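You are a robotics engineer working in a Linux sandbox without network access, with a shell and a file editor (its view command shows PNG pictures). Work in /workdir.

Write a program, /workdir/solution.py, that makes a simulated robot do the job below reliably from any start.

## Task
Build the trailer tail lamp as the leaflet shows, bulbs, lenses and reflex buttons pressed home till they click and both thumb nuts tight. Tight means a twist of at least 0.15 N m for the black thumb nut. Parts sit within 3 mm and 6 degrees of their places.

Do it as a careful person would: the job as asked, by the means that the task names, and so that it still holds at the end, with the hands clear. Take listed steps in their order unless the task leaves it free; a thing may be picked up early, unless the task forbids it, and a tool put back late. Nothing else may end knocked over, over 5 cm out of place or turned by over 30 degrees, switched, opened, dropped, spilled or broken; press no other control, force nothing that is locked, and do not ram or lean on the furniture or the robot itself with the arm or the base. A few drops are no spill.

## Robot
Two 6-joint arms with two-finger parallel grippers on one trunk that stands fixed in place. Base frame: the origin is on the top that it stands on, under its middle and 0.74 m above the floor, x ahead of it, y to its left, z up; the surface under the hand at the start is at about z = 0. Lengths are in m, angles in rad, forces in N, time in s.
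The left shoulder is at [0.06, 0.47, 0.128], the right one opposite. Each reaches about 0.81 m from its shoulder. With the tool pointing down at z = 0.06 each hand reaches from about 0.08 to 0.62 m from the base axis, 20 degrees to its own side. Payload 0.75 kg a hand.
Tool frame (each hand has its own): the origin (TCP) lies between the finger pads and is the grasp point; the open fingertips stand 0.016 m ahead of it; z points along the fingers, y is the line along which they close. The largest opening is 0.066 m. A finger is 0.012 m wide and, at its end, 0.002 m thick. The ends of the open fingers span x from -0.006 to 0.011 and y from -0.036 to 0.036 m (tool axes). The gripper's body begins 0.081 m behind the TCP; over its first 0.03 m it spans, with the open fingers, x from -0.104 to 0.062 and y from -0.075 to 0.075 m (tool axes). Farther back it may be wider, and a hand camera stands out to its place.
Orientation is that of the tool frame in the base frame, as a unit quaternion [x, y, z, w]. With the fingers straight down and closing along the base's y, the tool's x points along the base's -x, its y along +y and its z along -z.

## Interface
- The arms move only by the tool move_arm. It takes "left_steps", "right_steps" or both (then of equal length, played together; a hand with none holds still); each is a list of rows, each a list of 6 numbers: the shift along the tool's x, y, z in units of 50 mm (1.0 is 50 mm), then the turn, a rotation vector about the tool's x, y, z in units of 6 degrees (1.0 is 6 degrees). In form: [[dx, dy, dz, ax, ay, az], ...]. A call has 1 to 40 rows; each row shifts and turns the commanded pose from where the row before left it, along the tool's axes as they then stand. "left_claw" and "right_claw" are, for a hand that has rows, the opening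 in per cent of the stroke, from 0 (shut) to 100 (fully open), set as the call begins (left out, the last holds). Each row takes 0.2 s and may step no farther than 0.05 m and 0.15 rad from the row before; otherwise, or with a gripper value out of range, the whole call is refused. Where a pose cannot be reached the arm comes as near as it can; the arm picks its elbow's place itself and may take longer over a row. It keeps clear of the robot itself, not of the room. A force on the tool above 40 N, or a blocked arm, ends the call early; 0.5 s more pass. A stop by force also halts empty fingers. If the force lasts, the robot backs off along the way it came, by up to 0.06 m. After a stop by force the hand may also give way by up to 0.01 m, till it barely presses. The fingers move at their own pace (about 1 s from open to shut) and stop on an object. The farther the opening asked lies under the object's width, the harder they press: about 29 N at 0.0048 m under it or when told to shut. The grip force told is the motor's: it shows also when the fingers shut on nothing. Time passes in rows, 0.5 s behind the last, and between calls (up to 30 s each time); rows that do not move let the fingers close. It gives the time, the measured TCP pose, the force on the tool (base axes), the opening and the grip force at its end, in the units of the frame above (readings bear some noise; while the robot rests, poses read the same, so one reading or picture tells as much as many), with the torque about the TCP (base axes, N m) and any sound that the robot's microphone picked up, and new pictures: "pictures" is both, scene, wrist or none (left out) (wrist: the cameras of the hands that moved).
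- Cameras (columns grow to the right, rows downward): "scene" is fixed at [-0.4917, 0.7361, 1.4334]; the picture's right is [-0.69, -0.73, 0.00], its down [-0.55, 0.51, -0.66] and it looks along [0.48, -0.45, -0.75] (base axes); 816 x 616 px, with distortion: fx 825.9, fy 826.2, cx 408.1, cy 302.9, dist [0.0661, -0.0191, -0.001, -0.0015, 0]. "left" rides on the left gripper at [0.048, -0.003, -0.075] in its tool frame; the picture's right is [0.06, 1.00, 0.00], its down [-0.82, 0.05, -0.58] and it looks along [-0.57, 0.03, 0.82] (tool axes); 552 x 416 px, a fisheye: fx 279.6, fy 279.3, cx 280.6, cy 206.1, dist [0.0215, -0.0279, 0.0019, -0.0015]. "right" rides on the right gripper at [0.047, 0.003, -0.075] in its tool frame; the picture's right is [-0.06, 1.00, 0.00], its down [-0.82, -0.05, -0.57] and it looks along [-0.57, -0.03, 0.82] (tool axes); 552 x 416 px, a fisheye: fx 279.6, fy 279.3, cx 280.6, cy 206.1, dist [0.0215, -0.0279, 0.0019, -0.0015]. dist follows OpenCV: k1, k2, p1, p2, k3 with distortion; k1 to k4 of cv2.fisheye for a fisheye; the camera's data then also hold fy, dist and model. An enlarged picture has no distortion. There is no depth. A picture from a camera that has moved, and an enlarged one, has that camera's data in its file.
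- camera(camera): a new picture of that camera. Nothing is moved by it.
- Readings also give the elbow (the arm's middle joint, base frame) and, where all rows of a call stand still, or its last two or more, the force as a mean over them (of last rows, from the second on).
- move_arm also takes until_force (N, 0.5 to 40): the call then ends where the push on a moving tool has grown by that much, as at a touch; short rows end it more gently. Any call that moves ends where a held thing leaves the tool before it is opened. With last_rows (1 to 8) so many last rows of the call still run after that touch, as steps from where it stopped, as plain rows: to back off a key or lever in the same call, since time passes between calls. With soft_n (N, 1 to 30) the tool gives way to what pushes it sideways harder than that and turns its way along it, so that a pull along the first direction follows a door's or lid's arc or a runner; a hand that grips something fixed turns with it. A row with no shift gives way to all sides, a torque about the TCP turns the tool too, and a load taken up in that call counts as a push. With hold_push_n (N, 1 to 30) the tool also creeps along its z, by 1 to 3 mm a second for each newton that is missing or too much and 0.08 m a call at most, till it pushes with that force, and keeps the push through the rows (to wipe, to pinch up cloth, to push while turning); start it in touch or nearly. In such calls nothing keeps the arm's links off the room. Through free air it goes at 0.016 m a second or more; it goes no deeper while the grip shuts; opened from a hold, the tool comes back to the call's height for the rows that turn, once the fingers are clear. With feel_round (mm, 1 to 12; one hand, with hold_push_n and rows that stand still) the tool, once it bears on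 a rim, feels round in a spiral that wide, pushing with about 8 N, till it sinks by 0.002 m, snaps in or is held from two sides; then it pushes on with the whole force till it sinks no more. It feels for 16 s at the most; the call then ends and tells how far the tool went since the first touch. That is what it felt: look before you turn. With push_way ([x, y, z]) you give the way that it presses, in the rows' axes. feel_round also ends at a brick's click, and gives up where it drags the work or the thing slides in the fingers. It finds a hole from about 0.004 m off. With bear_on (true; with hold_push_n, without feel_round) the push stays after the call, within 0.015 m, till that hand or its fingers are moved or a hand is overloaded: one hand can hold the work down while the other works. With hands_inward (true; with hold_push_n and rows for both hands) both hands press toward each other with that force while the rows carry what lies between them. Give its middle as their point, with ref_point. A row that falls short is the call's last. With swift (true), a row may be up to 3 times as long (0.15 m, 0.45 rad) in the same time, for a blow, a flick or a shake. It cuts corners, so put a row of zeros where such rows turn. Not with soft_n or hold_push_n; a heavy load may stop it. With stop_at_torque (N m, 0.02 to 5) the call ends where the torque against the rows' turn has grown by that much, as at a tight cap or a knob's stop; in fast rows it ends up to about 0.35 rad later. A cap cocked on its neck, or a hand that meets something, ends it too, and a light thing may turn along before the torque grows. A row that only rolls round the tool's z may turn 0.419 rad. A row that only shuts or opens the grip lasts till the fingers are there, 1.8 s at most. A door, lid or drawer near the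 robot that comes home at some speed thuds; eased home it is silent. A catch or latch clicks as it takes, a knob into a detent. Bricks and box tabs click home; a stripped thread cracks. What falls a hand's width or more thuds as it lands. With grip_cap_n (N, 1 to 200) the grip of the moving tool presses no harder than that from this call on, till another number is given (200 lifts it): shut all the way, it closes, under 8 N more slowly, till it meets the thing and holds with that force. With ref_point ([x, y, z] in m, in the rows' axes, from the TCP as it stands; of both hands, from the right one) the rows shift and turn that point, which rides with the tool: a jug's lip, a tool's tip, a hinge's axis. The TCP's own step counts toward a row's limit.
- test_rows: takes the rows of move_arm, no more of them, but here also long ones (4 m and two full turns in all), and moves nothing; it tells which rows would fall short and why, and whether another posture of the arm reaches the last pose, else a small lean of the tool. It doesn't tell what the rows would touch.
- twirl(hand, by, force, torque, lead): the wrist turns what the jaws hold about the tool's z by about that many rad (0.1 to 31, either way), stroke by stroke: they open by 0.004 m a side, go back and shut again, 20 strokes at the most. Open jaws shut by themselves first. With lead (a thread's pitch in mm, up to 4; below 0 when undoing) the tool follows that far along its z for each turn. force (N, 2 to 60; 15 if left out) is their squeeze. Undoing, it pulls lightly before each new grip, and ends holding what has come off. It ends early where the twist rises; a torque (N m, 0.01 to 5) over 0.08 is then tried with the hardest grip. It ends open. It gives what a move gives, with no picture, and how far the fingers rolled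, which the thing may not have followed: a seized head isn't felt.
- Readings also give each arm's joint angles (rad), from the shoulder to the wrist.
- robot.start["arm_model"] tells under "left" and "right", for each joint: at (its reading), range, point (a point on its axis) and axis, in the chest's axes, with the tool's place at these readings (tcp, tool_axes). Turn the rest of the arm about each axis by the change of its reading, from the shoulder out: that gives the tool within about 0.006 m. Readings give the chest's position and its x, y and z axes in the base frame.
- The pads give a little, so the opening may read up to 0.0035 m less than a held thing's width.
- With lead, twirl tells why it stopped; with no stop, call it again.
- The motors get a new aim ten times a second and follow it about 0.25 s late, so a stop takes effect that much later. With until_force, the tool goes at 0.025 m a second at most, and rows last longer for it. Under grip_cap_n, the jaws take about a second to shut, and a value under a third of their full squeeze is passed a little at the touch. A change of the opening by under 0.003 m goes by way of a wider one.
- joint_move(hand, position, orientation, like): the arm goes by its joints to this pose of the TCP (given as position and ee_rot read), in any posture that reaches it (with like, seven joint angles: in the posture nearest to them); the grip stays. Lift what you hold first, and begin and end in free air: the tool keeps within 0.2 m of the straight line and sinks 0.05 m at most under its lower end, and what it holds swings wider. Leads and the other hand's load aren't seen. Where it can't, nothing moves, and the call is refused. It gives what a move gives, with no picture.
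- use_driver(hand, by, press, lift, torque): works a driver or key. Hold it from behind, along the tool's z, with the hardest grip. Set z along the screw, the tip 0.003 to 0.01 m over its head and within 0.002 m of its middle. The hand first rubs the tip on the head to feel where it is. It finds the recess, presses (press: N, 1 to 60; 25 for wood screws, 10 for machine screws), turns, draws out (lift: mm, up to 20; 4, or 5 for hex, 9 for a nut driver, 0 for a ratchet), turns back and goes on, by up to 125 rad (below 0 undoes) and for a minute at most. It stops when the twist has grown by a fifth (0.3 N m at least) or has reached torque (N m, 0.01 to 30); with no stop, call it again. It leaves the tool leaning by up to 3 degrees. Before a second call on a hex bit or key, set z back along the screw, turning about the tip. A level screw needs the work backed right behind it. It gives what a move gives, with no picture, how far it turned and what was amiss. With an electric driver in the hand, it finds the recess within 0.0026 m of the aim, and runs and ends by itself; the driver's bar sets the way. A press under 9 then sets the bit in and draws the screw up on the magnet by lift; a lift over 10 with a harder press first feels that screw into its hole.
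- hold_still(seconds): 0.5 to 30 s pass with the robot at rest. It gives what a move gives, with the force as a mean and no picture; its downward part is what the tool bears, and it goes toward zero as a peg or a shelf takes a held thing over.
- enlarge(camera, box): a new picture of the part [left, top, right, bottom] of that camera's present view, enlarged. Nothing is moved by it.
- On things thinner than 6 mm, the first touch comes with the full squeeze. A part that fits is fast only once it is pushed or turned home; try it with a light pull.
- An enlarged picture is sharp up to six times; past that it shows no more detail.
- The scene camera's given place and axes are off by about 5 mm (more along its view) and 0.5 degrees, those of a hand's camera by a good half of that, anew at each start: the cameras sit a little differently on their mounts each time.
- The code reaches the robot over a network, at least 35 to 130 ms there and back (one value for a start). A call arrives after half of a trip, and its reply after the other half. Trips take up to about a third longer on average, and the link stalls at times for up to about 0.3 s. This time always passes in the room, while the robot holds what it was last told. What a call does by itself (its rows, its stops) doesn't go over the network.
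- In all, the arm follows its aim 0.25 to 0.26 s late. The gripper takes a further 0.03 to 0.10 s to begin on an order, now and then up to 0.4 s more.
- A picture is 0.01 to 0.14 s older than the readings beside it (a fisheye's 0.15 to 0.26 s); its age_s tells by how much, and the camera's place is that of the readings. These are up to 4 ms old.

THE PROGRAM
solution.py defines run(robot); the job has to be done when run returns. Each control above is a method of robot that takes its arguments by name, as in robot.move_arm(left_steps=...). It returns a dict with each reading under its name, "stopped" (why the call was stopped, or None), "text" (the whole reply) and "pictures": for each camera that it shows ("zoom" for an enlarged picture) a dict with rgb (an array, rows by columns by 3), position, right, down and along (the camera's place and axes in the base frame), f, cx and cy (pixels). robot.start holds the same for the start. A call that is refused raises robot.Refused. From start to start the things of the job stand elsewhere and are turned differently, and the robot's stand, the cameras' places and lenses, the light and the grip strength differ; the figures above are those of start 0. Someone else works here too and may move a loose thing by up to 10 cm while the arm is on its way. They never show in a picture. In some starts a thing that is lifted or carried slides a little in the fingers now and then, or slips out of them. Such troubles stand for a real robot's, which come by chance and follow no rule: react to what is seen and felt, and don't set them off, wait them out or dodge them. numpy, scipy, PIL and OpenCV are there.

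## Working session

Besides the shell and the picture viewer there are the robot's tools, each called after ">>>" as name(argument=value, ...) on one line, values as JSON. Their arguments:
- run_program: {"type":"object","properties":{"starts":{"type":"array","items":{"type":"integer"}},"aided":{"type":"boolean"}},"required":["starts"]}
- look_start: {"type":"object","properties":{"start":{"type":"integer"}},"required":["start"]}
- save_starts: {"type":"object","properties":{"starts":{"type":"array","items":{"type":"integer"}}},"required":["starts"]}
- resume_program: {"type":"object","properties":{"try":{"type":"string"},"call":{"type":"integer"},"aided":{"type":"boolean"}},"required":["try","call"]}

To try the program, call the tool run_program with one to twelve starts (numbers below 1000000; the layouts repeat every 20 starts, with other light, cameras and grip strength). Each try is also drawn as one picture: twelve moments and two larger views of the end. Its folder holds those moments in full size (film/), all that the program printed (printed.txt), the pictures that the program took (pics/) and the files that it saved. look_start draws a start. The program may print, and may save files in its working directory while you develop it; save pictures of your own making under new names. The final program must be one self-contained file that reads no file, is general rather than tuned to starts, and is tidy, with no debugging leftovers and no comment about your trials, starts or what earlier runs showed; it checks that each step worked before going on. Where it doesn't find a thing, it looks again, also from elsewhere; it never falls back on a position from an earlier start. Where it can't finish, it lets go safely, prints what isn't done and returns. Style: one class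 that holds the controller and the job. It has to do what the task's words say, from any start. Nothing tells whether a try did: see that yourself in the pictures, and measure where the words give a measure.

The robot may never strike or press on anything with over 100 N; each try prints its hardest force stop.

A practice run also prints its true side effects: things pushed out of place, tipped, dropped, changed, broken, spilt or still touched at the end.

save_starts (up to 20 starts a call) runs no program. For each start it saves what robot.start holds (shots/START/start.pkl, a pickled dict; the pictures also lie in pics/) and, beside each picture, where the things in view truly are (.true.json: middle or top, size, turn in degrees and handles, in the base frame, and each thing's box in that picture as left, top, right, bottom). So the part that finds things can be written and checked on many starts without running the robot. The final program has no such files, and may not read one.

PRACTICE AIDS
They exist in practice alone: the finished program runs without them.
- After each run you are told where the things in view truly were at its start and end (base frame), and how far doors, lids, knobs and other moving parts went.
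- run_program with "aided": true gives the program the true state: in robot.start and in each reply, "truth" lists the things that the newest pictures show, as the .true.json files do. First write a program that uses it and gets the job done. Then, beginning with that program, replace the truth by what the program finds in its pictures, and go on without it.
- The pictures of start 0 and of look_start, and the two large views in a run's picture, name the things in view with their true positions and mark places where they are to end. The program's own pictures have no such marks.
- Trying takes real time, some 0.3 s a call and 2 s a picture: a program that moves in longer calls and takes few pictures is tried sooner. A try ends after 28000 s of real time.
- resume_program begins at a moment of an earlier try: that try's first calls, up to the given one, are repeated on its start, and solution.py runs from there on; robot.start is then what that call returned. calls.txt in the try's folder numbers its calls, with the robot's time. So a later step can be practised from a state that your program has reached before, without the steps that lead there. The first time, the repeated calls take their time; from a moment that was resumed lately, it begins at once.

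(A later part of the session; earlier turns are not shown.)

>>> run_program(starts=[0], aided=true)

```text
start 0: the program ran to its end; ended at 41 s after 51 calls; force stops 0; side effects: none; picture: runs/003_start0/film.png
truly, at the start (base frame, m): silver reflector bowl middle [0.381, 0.308, 0.019], turned -125.0 degrees; silver reflector bowl middle [0.521, -0.067, 0.019], turned 47.0 degrees; silver reflector bowl middle [0.553, 0.242, 0.015], turned 81.0 degrees; lamp bezel middle [0.275, -0.085, 0.023], turned -90.0 degrees; orange bulb middle [0.522, 0.122, 0.028], turned 124.0 degrees; amber lens middle [0.649, -0.346, 0.022], turned 99.0 degrees; red bulb middle [0.24, 0.153, 0.028], turned 104.0 degrees; red lens middle [0.371, -0.415, 0.031], turned 117.0 degrees; white bulb middle [0.274, 0.196, 0.028], turned -52.0 degrees; frosted white lens middle [0.386, -0.318, 0.031], turned 91.0 degrees; black thumb nut middle [0.537, -0.137, 0.017], turned -7.0 degrees; red reflex button middle [0.265, 0.083, 0.019], turned -86.0 degrees; black thumb nut middle [0.533, -0.308, 0.017], turned 116.0 degrees; red reflex button middle [0.304, 0.274, 0.019], turned -81.0 degrees; tail lamp housing middle [0.4, -0.085, 0.032], turned -90.0 degrees; tail lamp job board middle [0.375, -0.085, 0.011], turned -90.0 degrees
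truly, at the end (base frame, m): silver reflector bowl middle [0.381, 0.308, 0.019], turned -125.0 degrees; silver reflector bowl middle [0.521, -0.067, 0.019], turned 47.0 degrees; silver reflector bowl middle [0.553, 0.242, 0.015], turned 81.0 degrees; lamp bezel middle [0.275, -0.085, 0.023], turned -90.0 degrees; orange bulb middle [0.522, 0.122, 0.028], turned 124.0 degrees; amber lens middle [0.649, -0.346, 0.022], turned 99.0 degrees; red bulb middle [0.24, 0.153, 0.028], turned 104.0 degrees; red lens middle [0.371, -0.415, 0.031], turned 117.0 degrees; white bulb middle [0.274, 0.196, 0.028], turned -52.0 degrees; frosted white lens middle [0.386, -0.318, 0.031], turned 91.0 degrees; black thumb nut middle [0.537, -0.137, 0.017], turned -7.0 degrees; red reflex button middle [0.265, 0.083, 0.019], turned -86.0 degrees; black thumb nut middle [0.533, -0.308, 0.017], turned 116.0 degrees; red reflex button middle [0.304, 0.274, 0.019], turned -81.0 degrees; tail lamp job board middle [0.375, -0.085, 0.011], turned -90.0 degrees; tail lamp housing middle [0.4, -0.085, 0.032], turned -90.0 degrees
 1.2 18.4  0.1] F [-4.1, 3.1, -4.2] o 0.0 19.9 
t23.0 left cmd [0.4   0.    0.104] err [-83.  114.8 -17.3] [ 1.2 18.4  0. ] F [-3.9, 3.7, -4.4] o 0.0 19.8 
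t23.8 left cmd [0.4   0.    0.106] err [-82.8 114.3 -17.4] [ 1.2 18.4 -0.1] F [-2.9, 4.2, -2.8] o 0.0 19.9 
t24.6 left cmd [0.4   0.    0.108] err [-82.3 113.8 -17.1] [ 1.  18.4 -0.1] F [-3.5, 4.3, -3.4] o 0.0 19.8 
t25.4 left cmd [0.4  0.   0.11] err [-81.8 113.4 -16.9] [ 1.2 18.4 -0.2] F [-4.4, 4.3, -3.8] o 0.0 20.3 
t26.2 left cmd [0.4   0.    0.112] err [-81.4 114.5 -18.3] [ 1.3 18.5 -0.1] F [-2.6, 3.6, -4.7] o 0.0 19.7 
t27.0 left cmd [0.4  0.   0.11] err [-81.1 114.  -15.4] [ 1.2 18.5 -0.1] F [-2.2, 2.0, -2.7] o 0.0 19.8 
t27.8 left cmd [0.4   0.    0.108] err [-80.6 113.5 -13.4] [ 0.9 18.3 -0.1] F [2.4, -2.1, -0.2] o 0.0 19.5 
t28.6 left cmd [0.4   0.    0.106] err [-79.6 112.5 -11.5] [ 0.7 17.9  0. ] F [5.2, -5.2, 0.5] o 0.0 19.4 
t29.5 left cmd [0.4   0.    0.104] err [-79.7 112.2 -10.6] [ 0.6 17.8  0. ] F [5.8, -6.4, 1.8] o 0.0 20.5 
t30.3 left cmd [0.4   0.    0.102] err [-80.3 112.7 -10.8] [ 0.7 17.8  0. ] F [5.8, -6.2, 1.9] o 0.0 19.6 
t31.1 left cmd [0.4 0.  0.1] err [-81.  112.8 -10.3] [ 0.7 17.8  0.1] F [5.1, -5.9, 1.2] o 0.0 19.8 
t31.9 left cmd [0.402 0.    0.1  ] err [-83.2 112.8 -10.8] [ 0.7 17.8  0.1] F [-0.5, -0.4, -0.1] o 0.0 19.4 
t32.7 left cmd [0.404 0.    0.1  ] err [-84.4 113.2 -10.7] [ 0.6 17.8  0.1] F [-2.3, 2.3, -0.5] o 0.0 19.6 
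t33.5 left cmd [0.406 0.    0.1  ] err [-85.4 113.5 -10.4] [ 0.6 17.8  0.1] F [-6.7, 7.6, -2.6] o 0.0 19.5 
t34.3 left cmd [0.408 0.    0.1  ] err [-84.8 113.3  -9.1] [ 0.2 17.6  0.1] F [-6.8, 7.7, -1.8] o 0.0 19.8 
t35.1 left cmd [0.41 0.   0.1 ] err [-85.6 112.5  -9. ] [ 0.2 17.6  0.1] F [-8.7, 7.8, -2.5] o 0.0 20.1 
t36.0 left cmd [0.412 0.    0.1  ] err [-85.5 112.9 -10. ] [ 0.1 17.6  0.1] F [-7.1, 8.4, -1.5] o 0.0 19.4 
t36.8 left cmd [0.41 0.   0.1 ] err [-83.4 112.9  -9.9] [ 0.1 17.6  0.1] F [-2.4, 2.2, -1.6] o 0.0 19.7 
t37.6 left cmd [0.408 0.    0.1  ] err [-82.3 112.2 -10. ] [ 0.1 17.6  0. ] F [0.5, 0.9, 0.7] o 0.0 20.1 
t38.4 left cmd [0.406 0.    0.1  ] err [-80.8 112.  -10.2] [ 0.2 17.6  0. ] F [4.6, -4.3, 2.3] o 0.0 19.9 
t39.2 left cmd [0.404 0.    0.1  ] err [-80.9 112.6 -11.5] [ 0.5 17.8 -0.1] F [5.9, -5.4, 1.8] o 0.0 20.5 
t40.0 left cmd [0.402 0.    0.1  ] err [-80.6 112.4 -12. ] [ 0.6 17.9 -0.1] F [6.4, -5.3, 1.7] o 0.0 19.5 
t40.8 left cmd [0.4 0.  0.1] err [-80.7 112.7 -13.6] [ 0.9 18.1  0. ] F [6.9, -7.5, -0.2] o 0.0 20.0
```

```bash
cd /workdir; head -c 6000 runs/003_start0/printed.txt; ls runs/003_start0 runs/003_start0/pics
```

```text
t1.6 right cmd [ 0.3  -0.4   0.22] err [ 3.1  1.1 -2.3] [0.1 0.6 0.1] F [6.1, 1.4, 3.2] o 0.066 0.1 
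time_s: 1.6
left_position: [0.3462, 0.0763, 0.2248]
left_ee_rot: [0.001, 1.0, 0.007, -0.004]
left_wrist_force: [1.2, -1.6, 1.7]
left_torque: [0.05, 0.1, 0.02]
left_opening: 0.066
left_grasp_force: 0.0
left_joint angles: [0.942, 0.503, 0.0, 0.86, -0.003, 1.796, 0.941]
left_elbow: [0.175, 0.3111, 0.362]
right_position: [0.3031, -0.3989, 0.2177]
right_ee_rot: [-0.001, 1.0, 0.001, -0.005]
right_wrist_force: [6.1, 1.4, 3.2]
right_torque: [-0.06, -0.02, 0.0]
right_opening: 0.066
right_grasp_force: 0.1
right_joint angles: [0.281, -0.342, 0.0, 1.957, 0.005, 1.538, 0.279]
right_elbow: [0.0169, -0.4821, 0.431]
right joints allow a turn about the tool's z of: [2.793, -3.316]
chest position: [-0.0, 0.0001, 0.1277]
chest axes: [[1.0, 0.0, 0.0], [0.0, 1.0, 0.0], [0.0, 0.0, 1.0]]
dict_keys(['stopped', 'text', 'time_s', 'left_position', 'left_ee_rot', 'left_wrist_force', 'left_torque', 'left_opening', 'left_grasp_force', 'left_joint angles', 'left_elbow', 'right_position', 'right_ee_rot', 'right_wrist_force', 'right_torque', 'right_opening', 'right_grasp_force', 'right_joint angles', 'right_elbow', "right joints allow a turn about the tool's z of", 'chest position', 'chest axes', 'truth', 'pictures'])
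t2.6 left cmd [ 0.4   -0.085  0.25 ] err [-38.1 113.4 -16.9] [ 1.  17.9 -0.1] F [-2.2, 4.6, -1.1] o 0.066 0.1 
time_s: 2.6
left_position: [0.3619, 0.0284, 0.2331]
left_ee_rot: [0.003, 0.998, 0.008, 0.062]
left_wrist_force: [-2.2, 4.6, -1.1]
left_torque: [0.1, 0.13, -0.04]
left_opening: 0.066
left_grasp_force: 0.1
left_joint angles: [1.012, 0.817, 0.0, 0.264, -0.124, 2.007, 0.951]
left_elbow: [0.197, 0.2501, 0.2898]
left hand out of reach, approached as far as the arm can: row 2 (row 2: the arm is stretched; short by 0.016 m and 0.035 rad)
right_position: [0.3021, -0.4002, 0.2172]
right_ee_rot: [0.001, 1.0, 0.002, -0.006]
right_wrist_force: [7.5, 1.7, 2.8]
right_torque: [-0.04, -0.04, 0.01]
right_opening: 0.066
right_grasp_force: 0.0
right_joint angles: [0.276, -0.346, 0.0, 1.962, 0.007, 1.538, 0.276]
right_elbow: [0.016, -0.4819, 0.4301]
left joints allow a turn about the tool's z of: [4.014, -2.094]
chest position: [-0.0, 0.0001, 0.1277]
chest axes: [[1.0, 0.0, 0.0], [0.0, 1.0, 0.0], [0.0, 0.0, 1.0]]
t3.5 left cmd [ 0.4   -0.085  0.25 ] err [-37.1 112.3 -10. ] [-0.3 17.  -0.3] F [1.3, -0.4, 1.9] o 0.066 0.0 
t4.3 left cmd [ 0.4   -0.085  0.25 ] err [-37.1 112.3 -10.3] [-0.3 17.  -0.3] F [-0.2, 0.0, 2.3] o 0.066 0.0 
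t6.2 left cmd [ 0.4   -0.085  0.15 ] err [-67.2 112.2  -4.7] [ 0.  16.6 -0.1] F [3.2, -2.6, 3.7] o 0.066 0.0 
t7.2 left cmd [ 0.4   -0.085  0.1  ] err [-82.9 113.7 -23.2] [ 1.7 18.4  0.3] F [10.7, -13.8, 0.2] o 0.066 0.1 
t8.5 left cmd [0.4 0.  0.1] err [-83.3 110.4 -18.6] [ 1.3 18.5  0.3] F [7.5, -8.4, -0.4] o 0.066 0.1 
t11.5 left cmd [0.4 0.  0.1] err [-83.2 113.3 -18.5] [ 1.4 18.5  0.2] F [4.8, -6.2, -0.8] o 0.0 19.9 
t12.4 left cmd [0.4   0.001 0.1  ] err [-83.2 112.4 -18.4] [ 1.4 18.5  0.2] F [5.6, -6.5, -0.8] o 0.0 19.5 
t13.2 left cmd [0.4   0.002 0.1  ] err [-83.3 111.7 -18.4] [ 1.4 18.5  0.2] F [7.6, -9.3, -0.5] o 0.0 20.2 
t14.0 left cmd [0.4   0.003 0.1  ] err [-82.8 111.6 -18.3] [ 1.4 18.5  0.2] F [8.2, -9.9, 0.2] o 0.0 20.1 
t14.8 left cmd [0.4   0.004 0.1  ] err [-82.8 112.1 -18.2] [ 1.4 18.6  0.1] F [7.5, -9.6, 0.3] o 0.0 20.1 
t15.7 left cmd [0.4   0.005 0.1  ] err [-82.5 112.1 -17.9] [ 1.4 18.6  0.1] F [7.7, -9.2, -0.2] o 0.0 19.8 
t16.5 left cmd [0.4   0.006 0.1  ] err [-82.3 111.9 -18.2] [ 1.3 18.6  0.2] F [8.3, -9.3, -0.2] o 0.0 20.1 
t17.3 left cmd [0.4   0.005 0.1  ] err [-82.3 113.  -18. ] [ 1.4 18.5  0.2] F [5.5, -5.2, -1.3] o 0.0 19.6 
t18.1 left cmd [0.4   0.004 0.1  ] err [-82.4 114.  -17.9] [ 1.4 18.5  0.2] F [4.5, -3.8, -1.2] o 0.0 20.2 
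t18.9 left cmd [0.4   0.003 0.1  ] err [-82.4 114.9 -17.7] [ 1.4 18.5  0.2] F [2.3, -1.0, -2.4] o 0.0 20.3 
t19.7 left cmd [0.4   0.002 0.1  ] err [-83.  115.2 -17.5] [ 1.4 18.5  0. ] F [-1.3, 1.1, -1.9] o 0.0 19.9 
t20.5 left cmd [0.4   0.001 0.1  ] err [-83.6 115.6 -17.3] [ 1.4 18.5  0. ] F [-3.5, 4.1, -3.3] o 0.0 19.7 
t21.4 left cmd [0.4 0.  0.1] err [-83.1 114.9 -15.7] [ 1.  18.2  0.1] F [-4.3, 4.9, -2.4] o 0.0 19.4 
t22.2 left cmd [0.4   0.    0.102] err [-83.4 115.2 -17.2] [ 1.2 18.4  0.1] F [-4.1, 3.1, -4.2] o 0.0 19.9 
t23.0 left cmd [0.4   0.    0.104] err [-83.  114.8 -17.3] [ 1.2 18.4  0. ] F [-3.9, 3.7, -4.4] o 0.0 19.8 
t23.8 left cmd [0.4   0.    0.106] err [-82.8 114.3 -17.4] [ 1.2 18.4 -0.1] F [-2.9, 4.2, -2.8] o 0.0 19.9 
t24.6 left cmd [0.4   0.    0.108] err [-82.3 113.8 -17.1] [ 1.  18.4 -0.1] F [-3.5, 4.3, -3.4] o 0.0 19.8 
t25.4 left cmd [0.4  0.   0.11] err [-81.8 113.4 -16.9] [ 1.2 18.4 -0.2] F [-4.4, 4.3, -3.8] o 0.0 20.3 
t26.2 left cmd [0.4   0.    0.112] err [-81.4 114.5 -18.3] [ 1.3 18.5 -0.1] F [-2.6, 3.6, -4.7] o 0.0 19.7 
t27.0 left cmd [0.4  0.   0.11] err [-81.1 114.  -15.4] [ 1.2 18.5 -0.1] F [-2.2, 2.0, -2.7] o 0.0 19.8 
t27.8 left cmd [0.4   0.    0.108] err [-80.6 113.5 -13.4] [ 0.9 18.3 -0.1] F [2.4, -2.1, -0.2] o 0.0 19.5 
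t28.6 left cmd [0.4   0.    0.106] err [-79.6 112.5 -11.5] [ 0.7 17.9  0. ] F [5.2, -5.2, 0.5] o 0.0 19.4 
t29.5 left cmd [0.4   0.    0.104] err [-79.7 112.2 -10.6] [ 0.6 17.8  0. ] F [5.8, -6.4, 1.8] o 0.0 20.5 
t30.3 left cmd [0.4   0.    0.102] err [-80.3 112.7 -10.8] [ 0.7 17.8  0. ] F [5.8, -6.2, 1.9] o 0.0 19.6 
t31.1 left cmd [0.4 0.  0.1] err [-81.  112.8 -10.3] [ 0.7 17.8  0.1] F [5.1, -5.9, 1.2] o 0.0 19.8 
t31.9 left cmd [0.402 0.    0.1  ] err [-83.2 112.8 -10.8] [ 0.7 17.8  0.1] F [-0.5, -0.4, -0.1] o 0.0 19.4 
t32.7 left cmd [0.404 0.    0.1  ] err [-84.4 113.2 -10.7] [ 0.6 17.8  0.1] F [-2.3, 2.3, -0.5] o 0.0 19.6 
t33.5 left cmd [0.406 0.    0.1  ] err [-85.4 113.5 -10.4] [ 0.6 17.8  0.1] F [-6.7, 7.6, -2.6] o 0.0 19.5 
t34.3 left cmd [0.408 0.    0.1  ] err [-84.8 113.3  -9.1] [ 0.2 17.6  0.1] F [-6.8, 7.7, -1.8] o 0.0 19.8 
t35.1 left cmd [0.41 0.   0.1 runs/003_start0:
calls.txt
film
film.png
pics
printed.txt
r.pkl
solution.py

runs/003_start0/pics:
000_left.json
000_left.png
000_right.json
000_right.png
000_scene.json
000_scene.png
002_left.json
002_left.png
002_scene.json
002_scene.png
005_zoom.json
005_zoom.png
006_zoom.json
006_zoom.png
007_zoom.json
007_zoom.png
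008_zoom.json
008_zoom.png
009_left.json
009_left.png
010_left.json
010_left.png
011_zoom.json
011_zoom.png
012_left.json
012_left.png
014_zoom.json
014_zoom.png
015_left.json
015_left.png
016_zoom.json
016_zoom.png
```

```bash
cd /workdir; python3 - <<'EOF'
import json, pickle, numpy as np, cv2
short={'silver reflector bowl':'bowl','orange bulb':'bO','red bulb':'bR','white bulb':'bW','amber lens':'lO','red lens':'lR','frosted white lens':'lW','black thumb nut':'nut','red reflex button':'btn','lamp bezel':'bez','tail lamp housing':'H'}
for i in range(20):
    d=json.load(open(f'shots/{i}/pics/000_scene.true.json'))
    s=pickle.load(open(f'shots/{i}/start.pkl','rb'))
    L=np.array(s['arm_model']['left']['point'][1][:2]); R=np.array(s['arm_model']['right']['point'][1][:2])
    out=[]
    for t in sorted(d['things'],key=lambda t:short.get(t['name'],'z')):
        if t['name'] not in short: continue
        c=np.array(t['centre'][:2])
        out.append('%s %d/%d'%(short[t['name']],100*np.linalg.norm(c-L),100*np.linalg.norm(c-R)))
    print(i,L,s['chest position'],len(out),' '.join(out))
im=np.full((700,1200,3),255,np.uint8)
col={'bowl':(128,128,128),'bO':(0,160,255),'bR':(0,0,255),'bW':(255,200,200),'lO':(0,160,255),'lR':(0,0,255),'lW':(255,200,200),'nut':(0,0,0),'btn':(150,0,150)}
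rad={'bowl':13,'bO':7,'bR':7,'bW':7,'lO':19,'lR':19,'lW':19,'nut':9,'btn':13}
P=lambda x,y:(int(600-y*1000),int(350-x*1000))
cv2.rectangle(im,P(-0.025+0.165,0.4),P(-0.025-0.165,-0.4),(0,150,200),1)
cv2.rectangle(im,P(0.062,0.14),P(-0.062,-0.14),(0,0,0),1)
cv2.rectangle(im,P(-0.125+0.03,0.133),P(-0.125-0.03,-0.133),(0,0,0),1)
for i in range(20):
    d=json.load(open(f'shots/{i}/pics/000_scene.true.json'))
    H=[t for t in d['things'] if 'housing' in t['name']][0]['centre']
    for t in d['things']:
        k=short.get(t['name'])
        if k in col: cv2.circle(im,P(t['centre'][0]-H[0],t['centre'][1]-H[1]),rad[k],col[k],2)
cv2.imwrite('pics/lay.png',im)
a=[cv2.imread(f'runs/003_start0/pics/{n}.png') for n in ('012_left','015_left')]
b=[cv2.imread(f'runs/003_start0/pics/{n}.png') for n in ('014_zoom','016_zoom')]
cv2.imwrite('pics/a.png',np.vstack([np.hstack(a),np.hstack(b)]))
r=pickle.load(open('runs/003_start0/r.pkl','rb'))
print(str(r['truth'])[:1500])
EOF
pip list 2>/dev/null | head -50; which gcc g++ cc clang
```

```text
0 [0.06 0.47] [-0.0, 0.0001, 0.1277] 15 H 65/51 bO 57/75 bR 36/64 bW 34/69 bez 59/44 bowl 35/84 bowl 70/61 bowl 54/86 btn 43/58 btn 31/78 lO 100/60 lR 93/31 lW 85/35 nut 77/58 nut 91/49
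1 [0.06 0.47] [-0.0, 0.0001, 0.128] 15 H 65/51 bO 59/85 bR 41/76 bW 65/72 bez 59/44 bowl 52/88 bowl 42/64 bowl 32/74 btn 40/58 btn 34/86 lO 93/26 lR 86/34 lW 84/26 nut 95/50 nut 76/29
2 [0.06 0.47] [-0.0, -0.0001, 0.128] 15 H 58/52 bO 46/94 bR 39/69 bW 54/85 bez 53/46 bowl 36/63 bowl 34/88 bowl 69/54 btn 46/73 btn 33/79 lO 92/29 lR 80/35 lW 61/61 nut 70/31 nut 76/44
3 [0.06 0.47] [0.0001, -0.0, 0.1281] 15 H 53/56 bO 47/76 bR 43/99 bW 43/74 bez 48/51 bowl 22/76 bowl 37/80 bowl 22/89 btn 44/90 btn 29/66 lO 68/33 lR 88/32 lW 75/47 nut 72/54 nut 68/39
4 [0.06 0.47] [-0.0, 0.0002, 0.128] 15 H 58/52 bO 36/60 bR 51/72 bW 41/85 bez 53/46 bowl 45/90 bowl 24/75 bowl 59/64 btn 25/83 btn 37/78 lO 89/30 lR 99/57 lW 82/37 nut 69/30 nut 74/52
5 [0.06 0.47] [-0.0001, 0.0, 0.1281] 15 H 51/54 bO 30/75 bR 27/68 bW 31/93 bez 46/49 bowl 33/81 bowl 21/74 bowl 46/76 btn 21/86 btn 36/96 lO 69/28 lR 72/31 lW 80/23 nut 54/39 nut 67/51
6 [0.06 0.47] [0.0, -0.0, 0.128] 15 H 51/54 bO 33/93 bR 34/77 bW 24/78 bez 46/49 bowl 25/70 bowl 38/93 bowl 23/92 btn 40/86 btn 18/83 lO 79/24 lR 86/29 lW 69/49 nut 65/33 nut 84/51
7 [0.06 0.47] [-0.0001, -0.0002, 0.1282] 15 H 65/51 bO 45/82 bR 38/85 bW 52/65 bez 59/44 bowl 35/77 bowl 40/62 bowl 56/82 btn 33/69 btn 54/89 lO 101/42 lR 95/29 lW 77/28 nut 92/46 nut 60/37
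8 [0.06 0.47] [-0.0001, 0.0, 0.1281] 15 H 58/52 bO 33/89 bR 27/94 bW 33/69 bez 53/46 bowl 25/83 bowl 52/72 bowl 45/70 btn 40/67 btn 36/82 lO 71/27 lR 90/38 lW 97/22 nut 89/47 nut 70/51
9 [0.06 0.47] [0.0001, -0.0001, 0.128] 15 H 53/56 bO 70/59 bR 18/86 bW 35/71 bez 48/51 bowl 27/86 bowl 25/75 bowl 37/89 btn 24/93 btn 46/94 lO 84/26 lR 92/34 lW 52/71 nut 85/37 nut 73/51
10 [0.06 0.47] [-0.0, 0.0002, 0.128] 15 H 65/51 bO 41/70 bR 51/64 bW 31/80 bez 59/44 bowl 28/75 bowl 52/89 bowl 40/61 btn 58/75 btn 40/84 lO 96/31 lR 106/43 lW 82/40 nut 95/50 nut 75/55
11 [0.06 0.47] [-0.0001, 0.0002, 0.1281] 15 H 65/51 bO 44/60 bR 40/84 bW 55/43 bez 59/44 bowl 54/84 bowl 27/75 bowl 32/69 btn 34/85 btn 47/73 lO 106/40 lR 76/27 lW 68/63 nut 88/26 nut 79/36
12 [0.06 0.47] [0.0002, -0.0002, 0.128] 15 H 65/51 bO 51/87 bR 46/62 bW 56/82 bez 59/44 bowl 39/87 bowl 27/74 bowl 51/46 btn 40/62 btn 47/72 lO 88/26 lR 114/55 lW 86/43 nut 92/35 nut 77/32
13 [0.06 0.47] [0.0001, 0.0, 0.1279] 15 H 51/54 bO 30/66 bR 17/82 bW 49/87 bez 46/49 bowl 53/96 bowl 24/81 bowl 18/77 btn 18/91 btn 47/69 lO 56/61 lR 86/42 lW 81/21 nut 94/36 nut 68/47
14 [0.06 0.47] [0.0, 0.0001, 0.1281] 15 H 60/55 bO 55/88 bR 40/97 bW 45/54 bez 54/48 bowl 35/65 bowl 33/73 bowl 44/68 btn 43/87 btn 24/83 lO 86/31 lR 98/35 lW 95/45 nut 70/34 nut 89/53
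15 [0.06 0.47] [-0.0001, 0.0001, 0.1278] 15 H 58/52 bO 40/78 bR 22/76 bW 36/91 bez 53/46 bowl 45/88 bowl 56/70 bowl 29/70 btn 29/86 btn 40/54 lO 82/34 lR 105/41 lW 78/24 nut 89/29 nut 92/43
16 [0.06 0.47] [-0.0001, 0.0001, 0.1279] 15 H 51/54 bO 23/89 bR 28/76 bW 16/80 bez 46/49 bowl 25/71 bowl 36/100 bowl 24/82 btn 34/79 btn 45/77 lO 92/40 lR 68/50 lW 78/36 nut 85/23 nut 80/43
17 [0.06 0.47] [0.0, 0.0, 0.128] 15 H 55/49 bO 21/84 bR 42/80 bW 28/84 bez 51/44 bowl 42/68 bowl 65/54 bowl 40/95 btn 30/70 btn 28/66 lO 97/23 lR 86/32 lW 82/19 nut 89/49 nut 99/49
18 [0.06 0.47] [-0.0, -0.0001, 0.1279] 15 H 65/51 bO 58/69 bR 45/87 bW 37/62 bez 59/44 bowl 38/90 bowl 70/61 bowl 65/85 btn 41/64 btn 52/91 lO 102/27 lR 108/48 lW 84/30 nut 83/45 nut 97/47
19 [0.06 0.47] [0.0, -0.0, 0.128] 15 H 58/52 bO 39/67 bR 21/84 bW 42/81 bez 53/46 bowl 50/81 bowl 55/65 bowl 39/91 btn 27/87 btn 49/46 lO 80/26 lR 97/32 lW 67/55 nut 98/51 nut 63/61
[{'name': 'silver reflector bowl', 'centre': [0.381, 0.308, 0.019], 'size': [0.036, 0.036, 0.02], 'yaw': -125.0, 'tilt': 0, 'foot_top_z': [0.009, 0.029]}, {'name': 'silver reflector bowl', 'centre': [0.521, -0.067, 0.019], 'size': [0.036, 0.036, 0.02], 'yaw': 47.0, 'tilt': 0, 'foot_top_z': [0.009, 0.029]}, {'name': 'silver reflector bowl', 'centre': [0.553, 0.242, 0.015], 'size': [0.036, 0.036, 0.02], 'yaw': 81.0, 'tilt': 19, 'foot_top_z': [-0.001, 0.031]}, {'name': 'lamp bezel', 'centre': [0.275, -0.085, 0.023], 'size': [0.266, 0.06, 0.004], 'yaw': -90.0, 'tilt': 0, 'foot_top_z': [0.021, 0.025]}, {'name': 'orange bulb', 'centre': [0.522, 0.122, 0.028], 'size': [0.019, 0.019, 0.037], 'yaw': 124.0, 'tilt': 0, 'foot_top_z': [0.009, 0.046]}, {'name': 'amber lens', 'centre': [0.649, -0.346, 0.022], 'size': [0.054, 0.054, 0.043], 'yaw': 99.0, 'tilt': 0, 'foot_top_z':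 [0.0, 0.043]}, {'name': 'red bulb', 'centre': [0.24, 0.153, 0.028], 'size': [0.019, 0.019, 0.037], 'yaw': 104.0, 'tilt': 0, 'foot_top_z': [0.009, 0.046]}, {'name': 'red lens', 'centre': [0.371, -0.415, 0.031], 'size': [0.054, 0.054, 0.043], 'yaw': 117.0, 'tilt': 0, 'foot_top_z': [0.009, 0.052]}, {'name': 'white bulb', 'centre': [0.274, 0.196, 0.028], 'size': [0.019, 0.019, 0.037], 'yaw': -52.0, 'tilt': 0, 'foot_top_z': [0.009, 0.046]}, {'name': 'frosted white lens', 'centre': [0.386, -0.318, 0.031], 'size': [0.054, 0.054, 0.043], 'yaw': 91.0, 'tilt': 0, 'foot_top_z': [0.009, 0.052]}, {'name': 'black thumb nut', 'centrwhich: no gcc in (/usr/local/sbin:/usr/local/bin:/usr/sbin:/usr/bin:/sbin:/bin)
which: no g++ in (/usr/local/sbin:/usr/local/bin:/usr/sbin:/usr/bin:/sbin:/bin)
which: no cc in (/usr/local/sbin:/usr/local/bin:/usr/sbin:/usr/bin:/sbin:/bin)
which: no clang in (/usr/local/sbin:/usr/local/bin:/usr/sbin:/usr/bin:/sbin:/bin)
```

View /workdir/pics/lay.png

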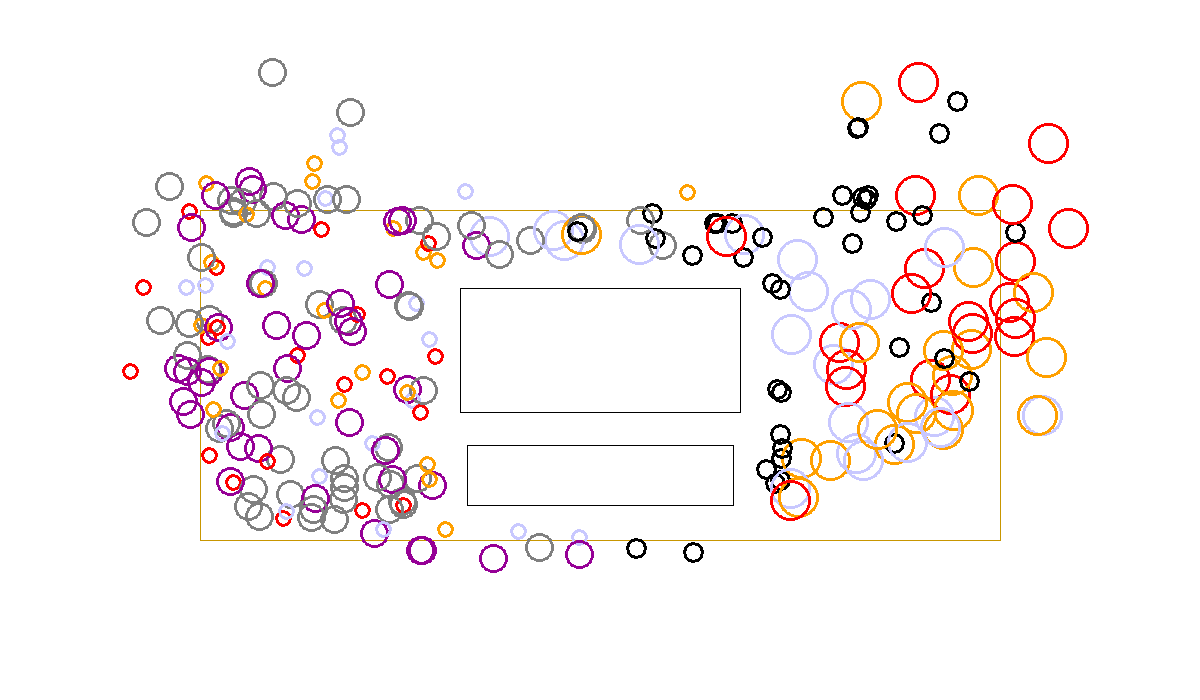

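View /workdir/pics/a.png

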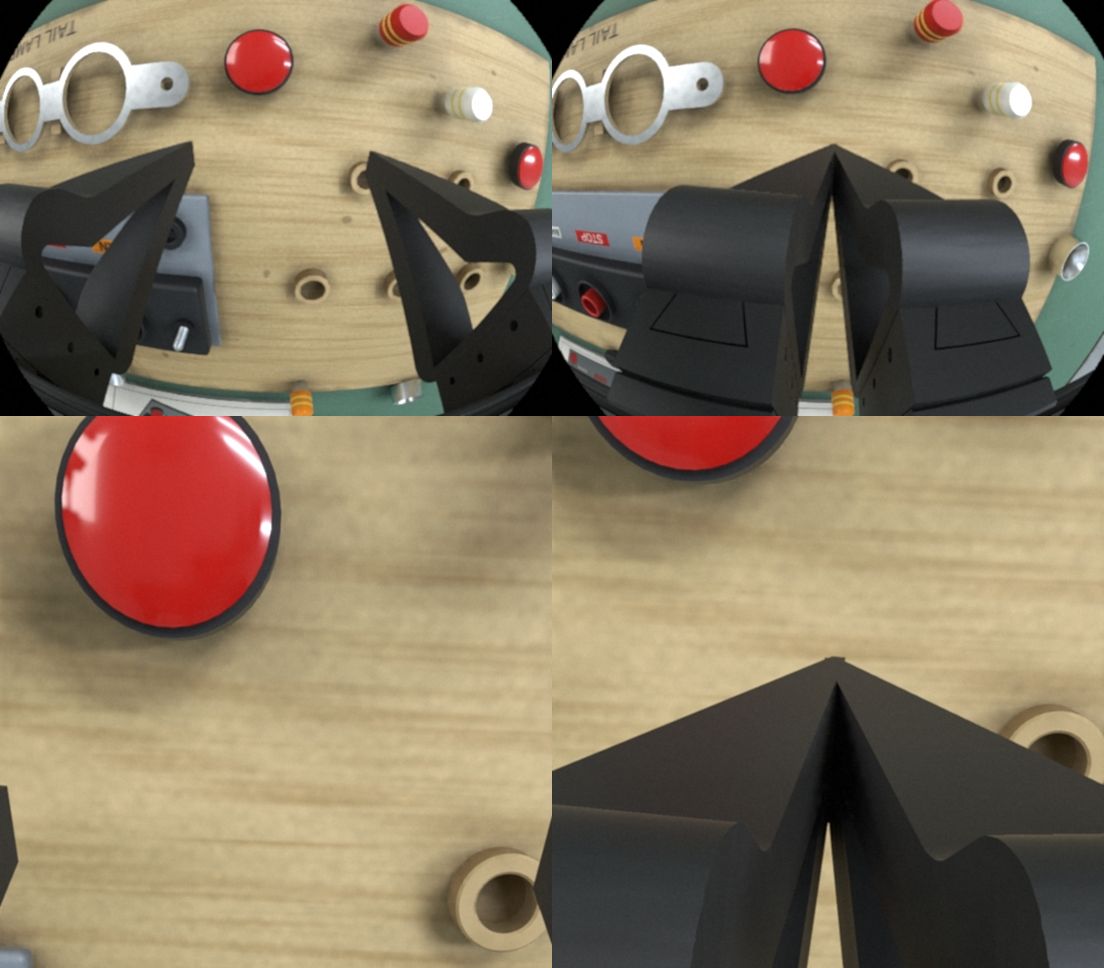

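```bash
mkdir -p /workdir/dev; cd /workdir; cat > dev/lib.py <<'EOF'
import numpy as np, pickle, cv2, time
from scipy.spatial.transform import Rotation as Rot
DOWN = np.diag([-1.0, 1.0, -1.0])
def rv(v): return cv2.Rodrigues(np.asarray(v,float))[0]
def lg(R): return Rot.from_matrix(R).as_rotvec()
def T(R,p):
    M=np.eye(4); M[:3,:3]=R; M[:3,3]=p; return M
def down(yaw=0, pitch=0, roll=0):
    "pitch>0: fingers point outward (along the yaw heading)"
    return Rot.from_euler('ZYX', [yaw,-pitch,roll], degrees=True).as_matrix() @ DOWN
IDX=[0,1,3,4,5,6]
class Arm:
    def __init__(s, start, h):
        m=start['arm_model'][h]; c=np.array(start['chest position'])
        s.q0=np.array(m['at'])[IDX]; s.pt=np.array(m['point'])[IDX]+c
        s.ax=np.array(m['axis'])[IDX]; s.ax/=np.linalg.norm(s.ax,axis=1)[:,None]
        s.rng=np.array(m['range'])[IDX]
        u,_,vt=np.linalg.svd(np.array(m['tool_axes']).T)
        s.M=T(u@vt,np.array(m['tcp'])+c)
    def fk(s,q,jac=False):
        A=np.eye(4); P=[];W=[]
        for i in range(6):
            P.append(A[:3,:3]@s.pt[i]+A[:3,3]); W.append(A[:3,:3]@s.ax[i])
            R=rv(s.ax[i]*(q[i]-s.q0[i])); A=A@T(R,s.pt[i]-R@s.pt[i])
        A=A@s.M
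        if not jac: return A
        P=np.array(P);W=np.array(W)
        return A,np.vstack([np.cross(W,A[:3,3]-P).T,W.T])
    def ik(s,M,q):
        q=np.array(q,float)
        for it in range(60):
            A,J=s.fk(q,True)
            e=np.r_[M[:3,3]-A[:3,3],lg(M[:3,:3]@A[:3,:3].T)]
            if np.abs(e).max()<1e-6: return q,True
            d=np.linalg.solve(J.T@J+1e-6*np.eye(6),J.T@e)
            q=np.clip(q+d*min(1,0.3/np.abs(d).max()),s.rng[:,0],s.rng[:,1])
        return q,False
def camT(p): return T(np.array([p['right'],p['down'],p['along']]).T,p['position'])
def project(p,X,C=None):
    C=camT(p) if C is None else C
    Y=(np.atleast_2d(X)-C[:3,3])@C[:3,:3]
    if p.get('model')=='fisheye':
        r=np.hypot(Y[:,0],Y[:,1])+1e-12; t=np.arctan2(r,Y[:,2]); k=p['dist']; t2=t*t
        d=t*(1+t2*(k[0]+t2*(k[1]+t2*(k[2]+t2*k[3]))))/r
        return np.c_[p['f']*Y[:,0]*d+p['cx'],p['fy']*Y[:,1]*d+p['cy']]
    x,y=Y[:,0]/Y[:,2],Y[:,1]/Y[:,2]
    if p.get('model')=='radial':
        k=p['dist']; r2=x*x+y*y; d=1+r2*(k[0]+r2*(k[1]+r2*k[4]))
        x,y=x*d+2*k[2]*x*y+k[3]*(r2+2*x*x),y*d+k[2]*(r2+2*y*y)+2*k[3]*x*y
    return np.c_[p['f']*x+p['cx'],p.get('fy',p['f'])*y+p['cy']]
class B:
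    def __init__(s, robot):
        s.robot = robot; s.r = robot.start; s.log=[]
        s.cmd = {h: s.pose(h) for h in ('left','right')}
        s.arm = {h: Arm(robot.start,h) for h in s.cmd}
        s.mount = {h: np.linalg.inv(s.pose(h))@camT(robot.start['pictures'][h]) for h in s.cmd}
        s.verbose=True
    def pose(s, h):
        return T(Rot.from_quat(s.r[h+'_ee_rot']).as_matrix(),s.r[h+'_position'])
    def q(s,h): return np.array(s.r[h+'_joint angles'])[IDX]
    def rows(s, h, M, step=0.04, n=None):
        M0 = s.cmd[h]; d=M[:3,3]-M0[:3,3]
        w = lg(M0[:3,:3].T @ M[:3,:3])
        n = n or max(1, int(np.ceil(max(np.linalg.norm(d)/step, np.linalg.norm(w)/0.14))))
        rows = []; Rc = M0[:3,:3]
        for i in range(n):
            rows.append([float(v) for v in list(Rc.T @ d/n/0.05) + list(np.degrees(w/n)/6)])
            Rc = Rc @ rv(w/n)
        return rows
    def ok(s,h,M):
        q,ok=s.arm[h].ik(M,s.q(h)); return ok and q[2]>0.45
    def go(s, h, p, R, claw=None, step=0.04, pictures='none', still=0, n=None, tag='', **kw):
        M=T(R,p)
        if not s.ok(h,M):
            print('unreachable',h,np.round(p,3),tag); return None
        kw[h+'_steps'] = s.rows(h, M, step, n) + [[0]*6]*still
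        if claw is not None: kw[h+'_claw'] = claw
        s.r = s.robot.move_arm(pictures=pictures, **kw)
        s.cmd[h] = M
        if 'out of reach' in s.r['text'] or s.r['stopped']:
            print('NOTE',[l for l in s.r['text'].split('\n') if ':' not in l[:28]],s.r['stopped']); s.cmd[h]=s.pose(h)
        s.rec(h,tag); 
        if s.verbose: s.show(h)
        return s.r
    def rec(s,h,tag=''):
        s.log.append(dict(h=h,cmd=s.cmd[h].copy(),r=s.r,tag=tag))
    def zoom(s,h,box,tag=''):
        z=s.robot.enlarge(camera=h,box=[int(v) for v in box])
        s.log.append(dict(h=h,zoom=z['pictures']['zoom'],r={k:v for k,v in s.r.items() if k!='pictures'},tag=tag,box=box)); return z['pictures']['zoom']
    def show(s, h):
        A=s.pose(h); M=s.cmd[h]
        print('t%.1f'%s.r['time_s'], h, 'cmd', np.round(M[:3,3],4), 'err', np.round((A-M)[:3,3]*1000,1), np.round(np.degrees(lg(A[:3,:3]@M[:3,:3].T)),1), 'F', s.r[h+'_wrist_force'], 'o', s.r[h+'_opening'], s.r[h+'_grasp_force'], s.r['stopped'] or '')
    def heading(s,h,p):
        d=np.array(p[:2])-s.arm[h].pt[0][:2]; return np.degrees(np.arctan2(d[1],d[0]))
    def save(s): pickle.dump(dict(start=s.robot.start,log=s.log),open('log.pkl','wb'))
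EOF
cat dev/lib.py > solution.py; cat >> solution.py <<'EOF'
def run(robot):
    import os,sys
    print(os.getcwd(), os.path.exists('/workdir/dev/lib.py'), os.cpu_count())
    b = B(robot); b.verbose=False
    things={}
    def shot(h,p,yaw,pitch,dist,size,tag):
        R=down(yaw,pitch); C=T(R,[0,0,0])@b.mount[h]
        pos=np.array(p)-C[:3,2]*dist-C[:3,3]
        cur=b.cmd[h]
        if cur[2,3]<0.12: b.go(h,[cur[0,3],cur[1,3],0.13],cur[:3,:3])
        b.go(h,[pos[0],pos[1],max(pos[2],0.13)],R)
        if b.go(h,pos,R,pictures='wrist',still=2,tag=tag) is None: return
        u=project(b.r['pictures'][h],p)[0]
        b.zoom(h,[u[0]-size,u[1]-size,u[0]+size,u[1]+size],tag)
    for t in robot.start['truth']: print(t['name'],t['centre'])
    tr=lambda n:[t['centre'] for t in robot.start['truth'] if n in t['name']]
    h='left'
    for tag,p in [('lying',[0.516,0.359,0.009]),('wbulb',tr('white bulb')[0]),('btn',[0.331,0.277,0.019])]+[('bowl',c) for c in tr('bowl') if c[1]>0.1]+[('btn2',c) for c in tr('button') if abs(c[0]-0.331)>0.005]:
        for pitch,dist in ((-20,0.13),(35,0.17)):
            shot(h,p,b.heading(h,p),pitch,dist,70,tag)
    b.go(h,[0.3,0.3,0.2],down())
    h='right'
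    for tag,p in [('lens',tr('red lens')[0]),('nut',tr('nut')[0]),('nut',tr('nut')[1])]:
        for pitch,dist in ((-20,0.15),(35,0.2)):
            shot(h,p,b.heading(h,p),pitch,dist,70,tag)
    for tag,p in [('sockW',[0.38,-0.105,0.04]),('stud',[0.38,-0.155,0.04]),('seat',[0.31,-0.15,0.02]),('bez',[0.225,-0.14,0.02])]:
        for pitch,dist in ((-20,0.14),(35,0.19)):
            shot(h,p,b.heading(h,p),pitch,dist,80,tag)
    b.save()
EOF
```

```text
(no output)
```

>>> run_program(starts=[2], aided=true)

```text
start 2: the program ran to its end; ended at 113 s after 99 calls; force stops 0; side effects: none; picture: runs/004_start2/film.png
truly, at the start (base frame, m): silver reflector bowl middle [0.222, 0.148, 0.019], turned 153.0 degrees; silver reflector bowl middle [0.381, 0.356, 0.019], turned 176.0 degrees; silver reflector bowl middle [0.454, -0.097, 0.019], turned 79.0 degrees; lamp bezel middle [0.225, -0.035, 0.023], turned -90.0 degrees; orange bulb middle [0.516, 0.359, 0.009], turned 90.0 degrees; amber lens middle [0.351, -0.406, 0.031], turned -90.0 degrees; red bulb middle [0.323, 0.178, 0.028], turned 121.0 degrees; red lens middle [0.358, -0.274, 0.031], turned 91.0 degrees; white bulb middle [0.552, 0.226, 0.019], turned -171.0 degrees; frosted white lens middle [0.459, 0.001, 0.031], turned 2.0 degrees; black thumb nut middle [0.242, -0.216, 0.017], turned -34.0 degrees; red reflex button middle [0.416, 0.176, 0.019], turned 5.0 degrees; black thumb nut middle [0.417, -0.207, 0.017], turned -98.0 degrees; red reflex button middle [0.331, 0.277, 0.019], turned -160.0 degrees; tail lamp housing middle [0.35, -0.035, 0.032], turned -90.0 degrees; tail lamp job board middle [0.325, -0.035, 0.011], turned -90.0 degrees
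truly, at the end (base frame, m): silver reflector bowl middle [0.222, 0.148, 0.019], turned 153.0 degrees; silver reflector bowl middle [0.381, 0.356, 0.019], turned 176.0 degrees; silver reflector bowl middle [0.454, -0.097, 0.019], turned 79.0 degrees; lamp bezel middle [0.225, -0.035, 0.023], turned -90.0 degrees; orange bulb middle [0.516, 0.359, 0.009], turned 90.0 degrees; amber lens middle [0.351, -0.406, 0.031], turned -90.0 degrees; red bulb middle [0.323, 0.178, 0.028], turned 121.0 degrees; red lens middle [0.361, -0.272, 0.031], turned 91.0 degrees; white bulb middle [0.552, 0.226, 0.019], turned -171.0 degrees; frosted white lens middle [0.459, 0.001, 0.031], turned 2.0 degrees; black thumb nut middle [0.242, -0.216, 0.017], turned -34.0 degrees; red reflex button middle [0.416, 0.176, 0.019], turned 5.0 degrees; black thumb nut middle [0.417, -0.207, 0.017], turned -98.0 degrees; red reflex button middle [0.331, 0.277, 0.019], turned -160.0 degrees; tail lamp job board middle [0.325, -0.035, 0.011], turned -90.0 degrees; tail lamp housing middle [0.35, -0.035, 0.032], turned -90.0 degrees
/workdir/runs/004_start2 True 2
silver reflector bowl [0.222, 0.148, 0.019]
silver reflector bowl [0.381, 0.356, 0.019]
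silver reflector bowl [0.454, -0.097, 0.019]
lamp bezel [0.225, -0.035, 0.023]
orange bulb [0.516, 0.359, 0.009]
amber lens [0.351, -0.406, 0.031]
red bulb [0.323, 0.178, 0.028]
red lens [0.358, -0.274, 0.031]
white bulb [0.552, 0.226, 0.019]
frosted white lens [0.459, 0.001, 0.031]
black thumb nut [0.242, -0.216, 0.017]
red reflex button [0.416, 0.176, 0.019]
black thumb nut [0.417, -0.207, 0.017]
red reflex button [0.331, 0.277, 0.019]
tail lamp housing [0.35, -0.035, 0.032]
tail lamp job board [0.325, -0.035, 0.011]
unreachable left [0.537 0.231 0.13 ] 
unreachable left [0.537 0.231 0.058] wbulb
```

```bash
cd /workdir; cat > dev/mont.py <<'EOF'
import cv2, numpy as np
def mont(ims,path,cols=4,size=400,labels=None,bgr=False):
    t=[]
    for i,im in enumerate(ims):
        im=np.ascontiguousarray(im if bgr else im[:,:,::-1]); s=size/im.shape[1]
        im=cv2.resize(im,None,fx=s,fy=s,interpolation=cv2.INTER_AREA if s<1 else cv2.INTER_CUBIC)
        if labels: cv2.putText(im,str(labels[i]),(4,16),0,0.5,(0,255,255),1,cv2.LINE_AA)
        t.append(im)
    H=max(i.shape[0] for i in t)
    t=[np.pad(i,((0,H-i.shape[0]),(0,size-i.shape[1]),(0,0))) for i in t]
    while len(t)%cols: t.append(np.zeros_like(t[0]))
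    cv2.imwrite(path,np.vstack([np.hstack(t[i:i+cols]) for i in range(0,len(t),cols)]))
EOF
python3 - <<'EOF'
import sys; sys.path.insert(0,'dev')
from mont import *; import pickle
L=pickle.load(open('runs/004_start2/log.pkl','rb'))['log']
Z=[(i,e) for i,e in enumerate(L) if 'zoom' in e]
mont([e['zoom']['rgb'] for i,e in Z[:12]],'pics/a.jpg',4,400,['%d %s'%(i,e['tag']) for i,e in Z])
mont([e['zoom']['rgb'] for i,e in Z[12:]],'pics/b.jpg',5,380,['%d %s'%(i,e['tag']) for i,e in Z[12:]])
EOF
```

```text
(no output)
```

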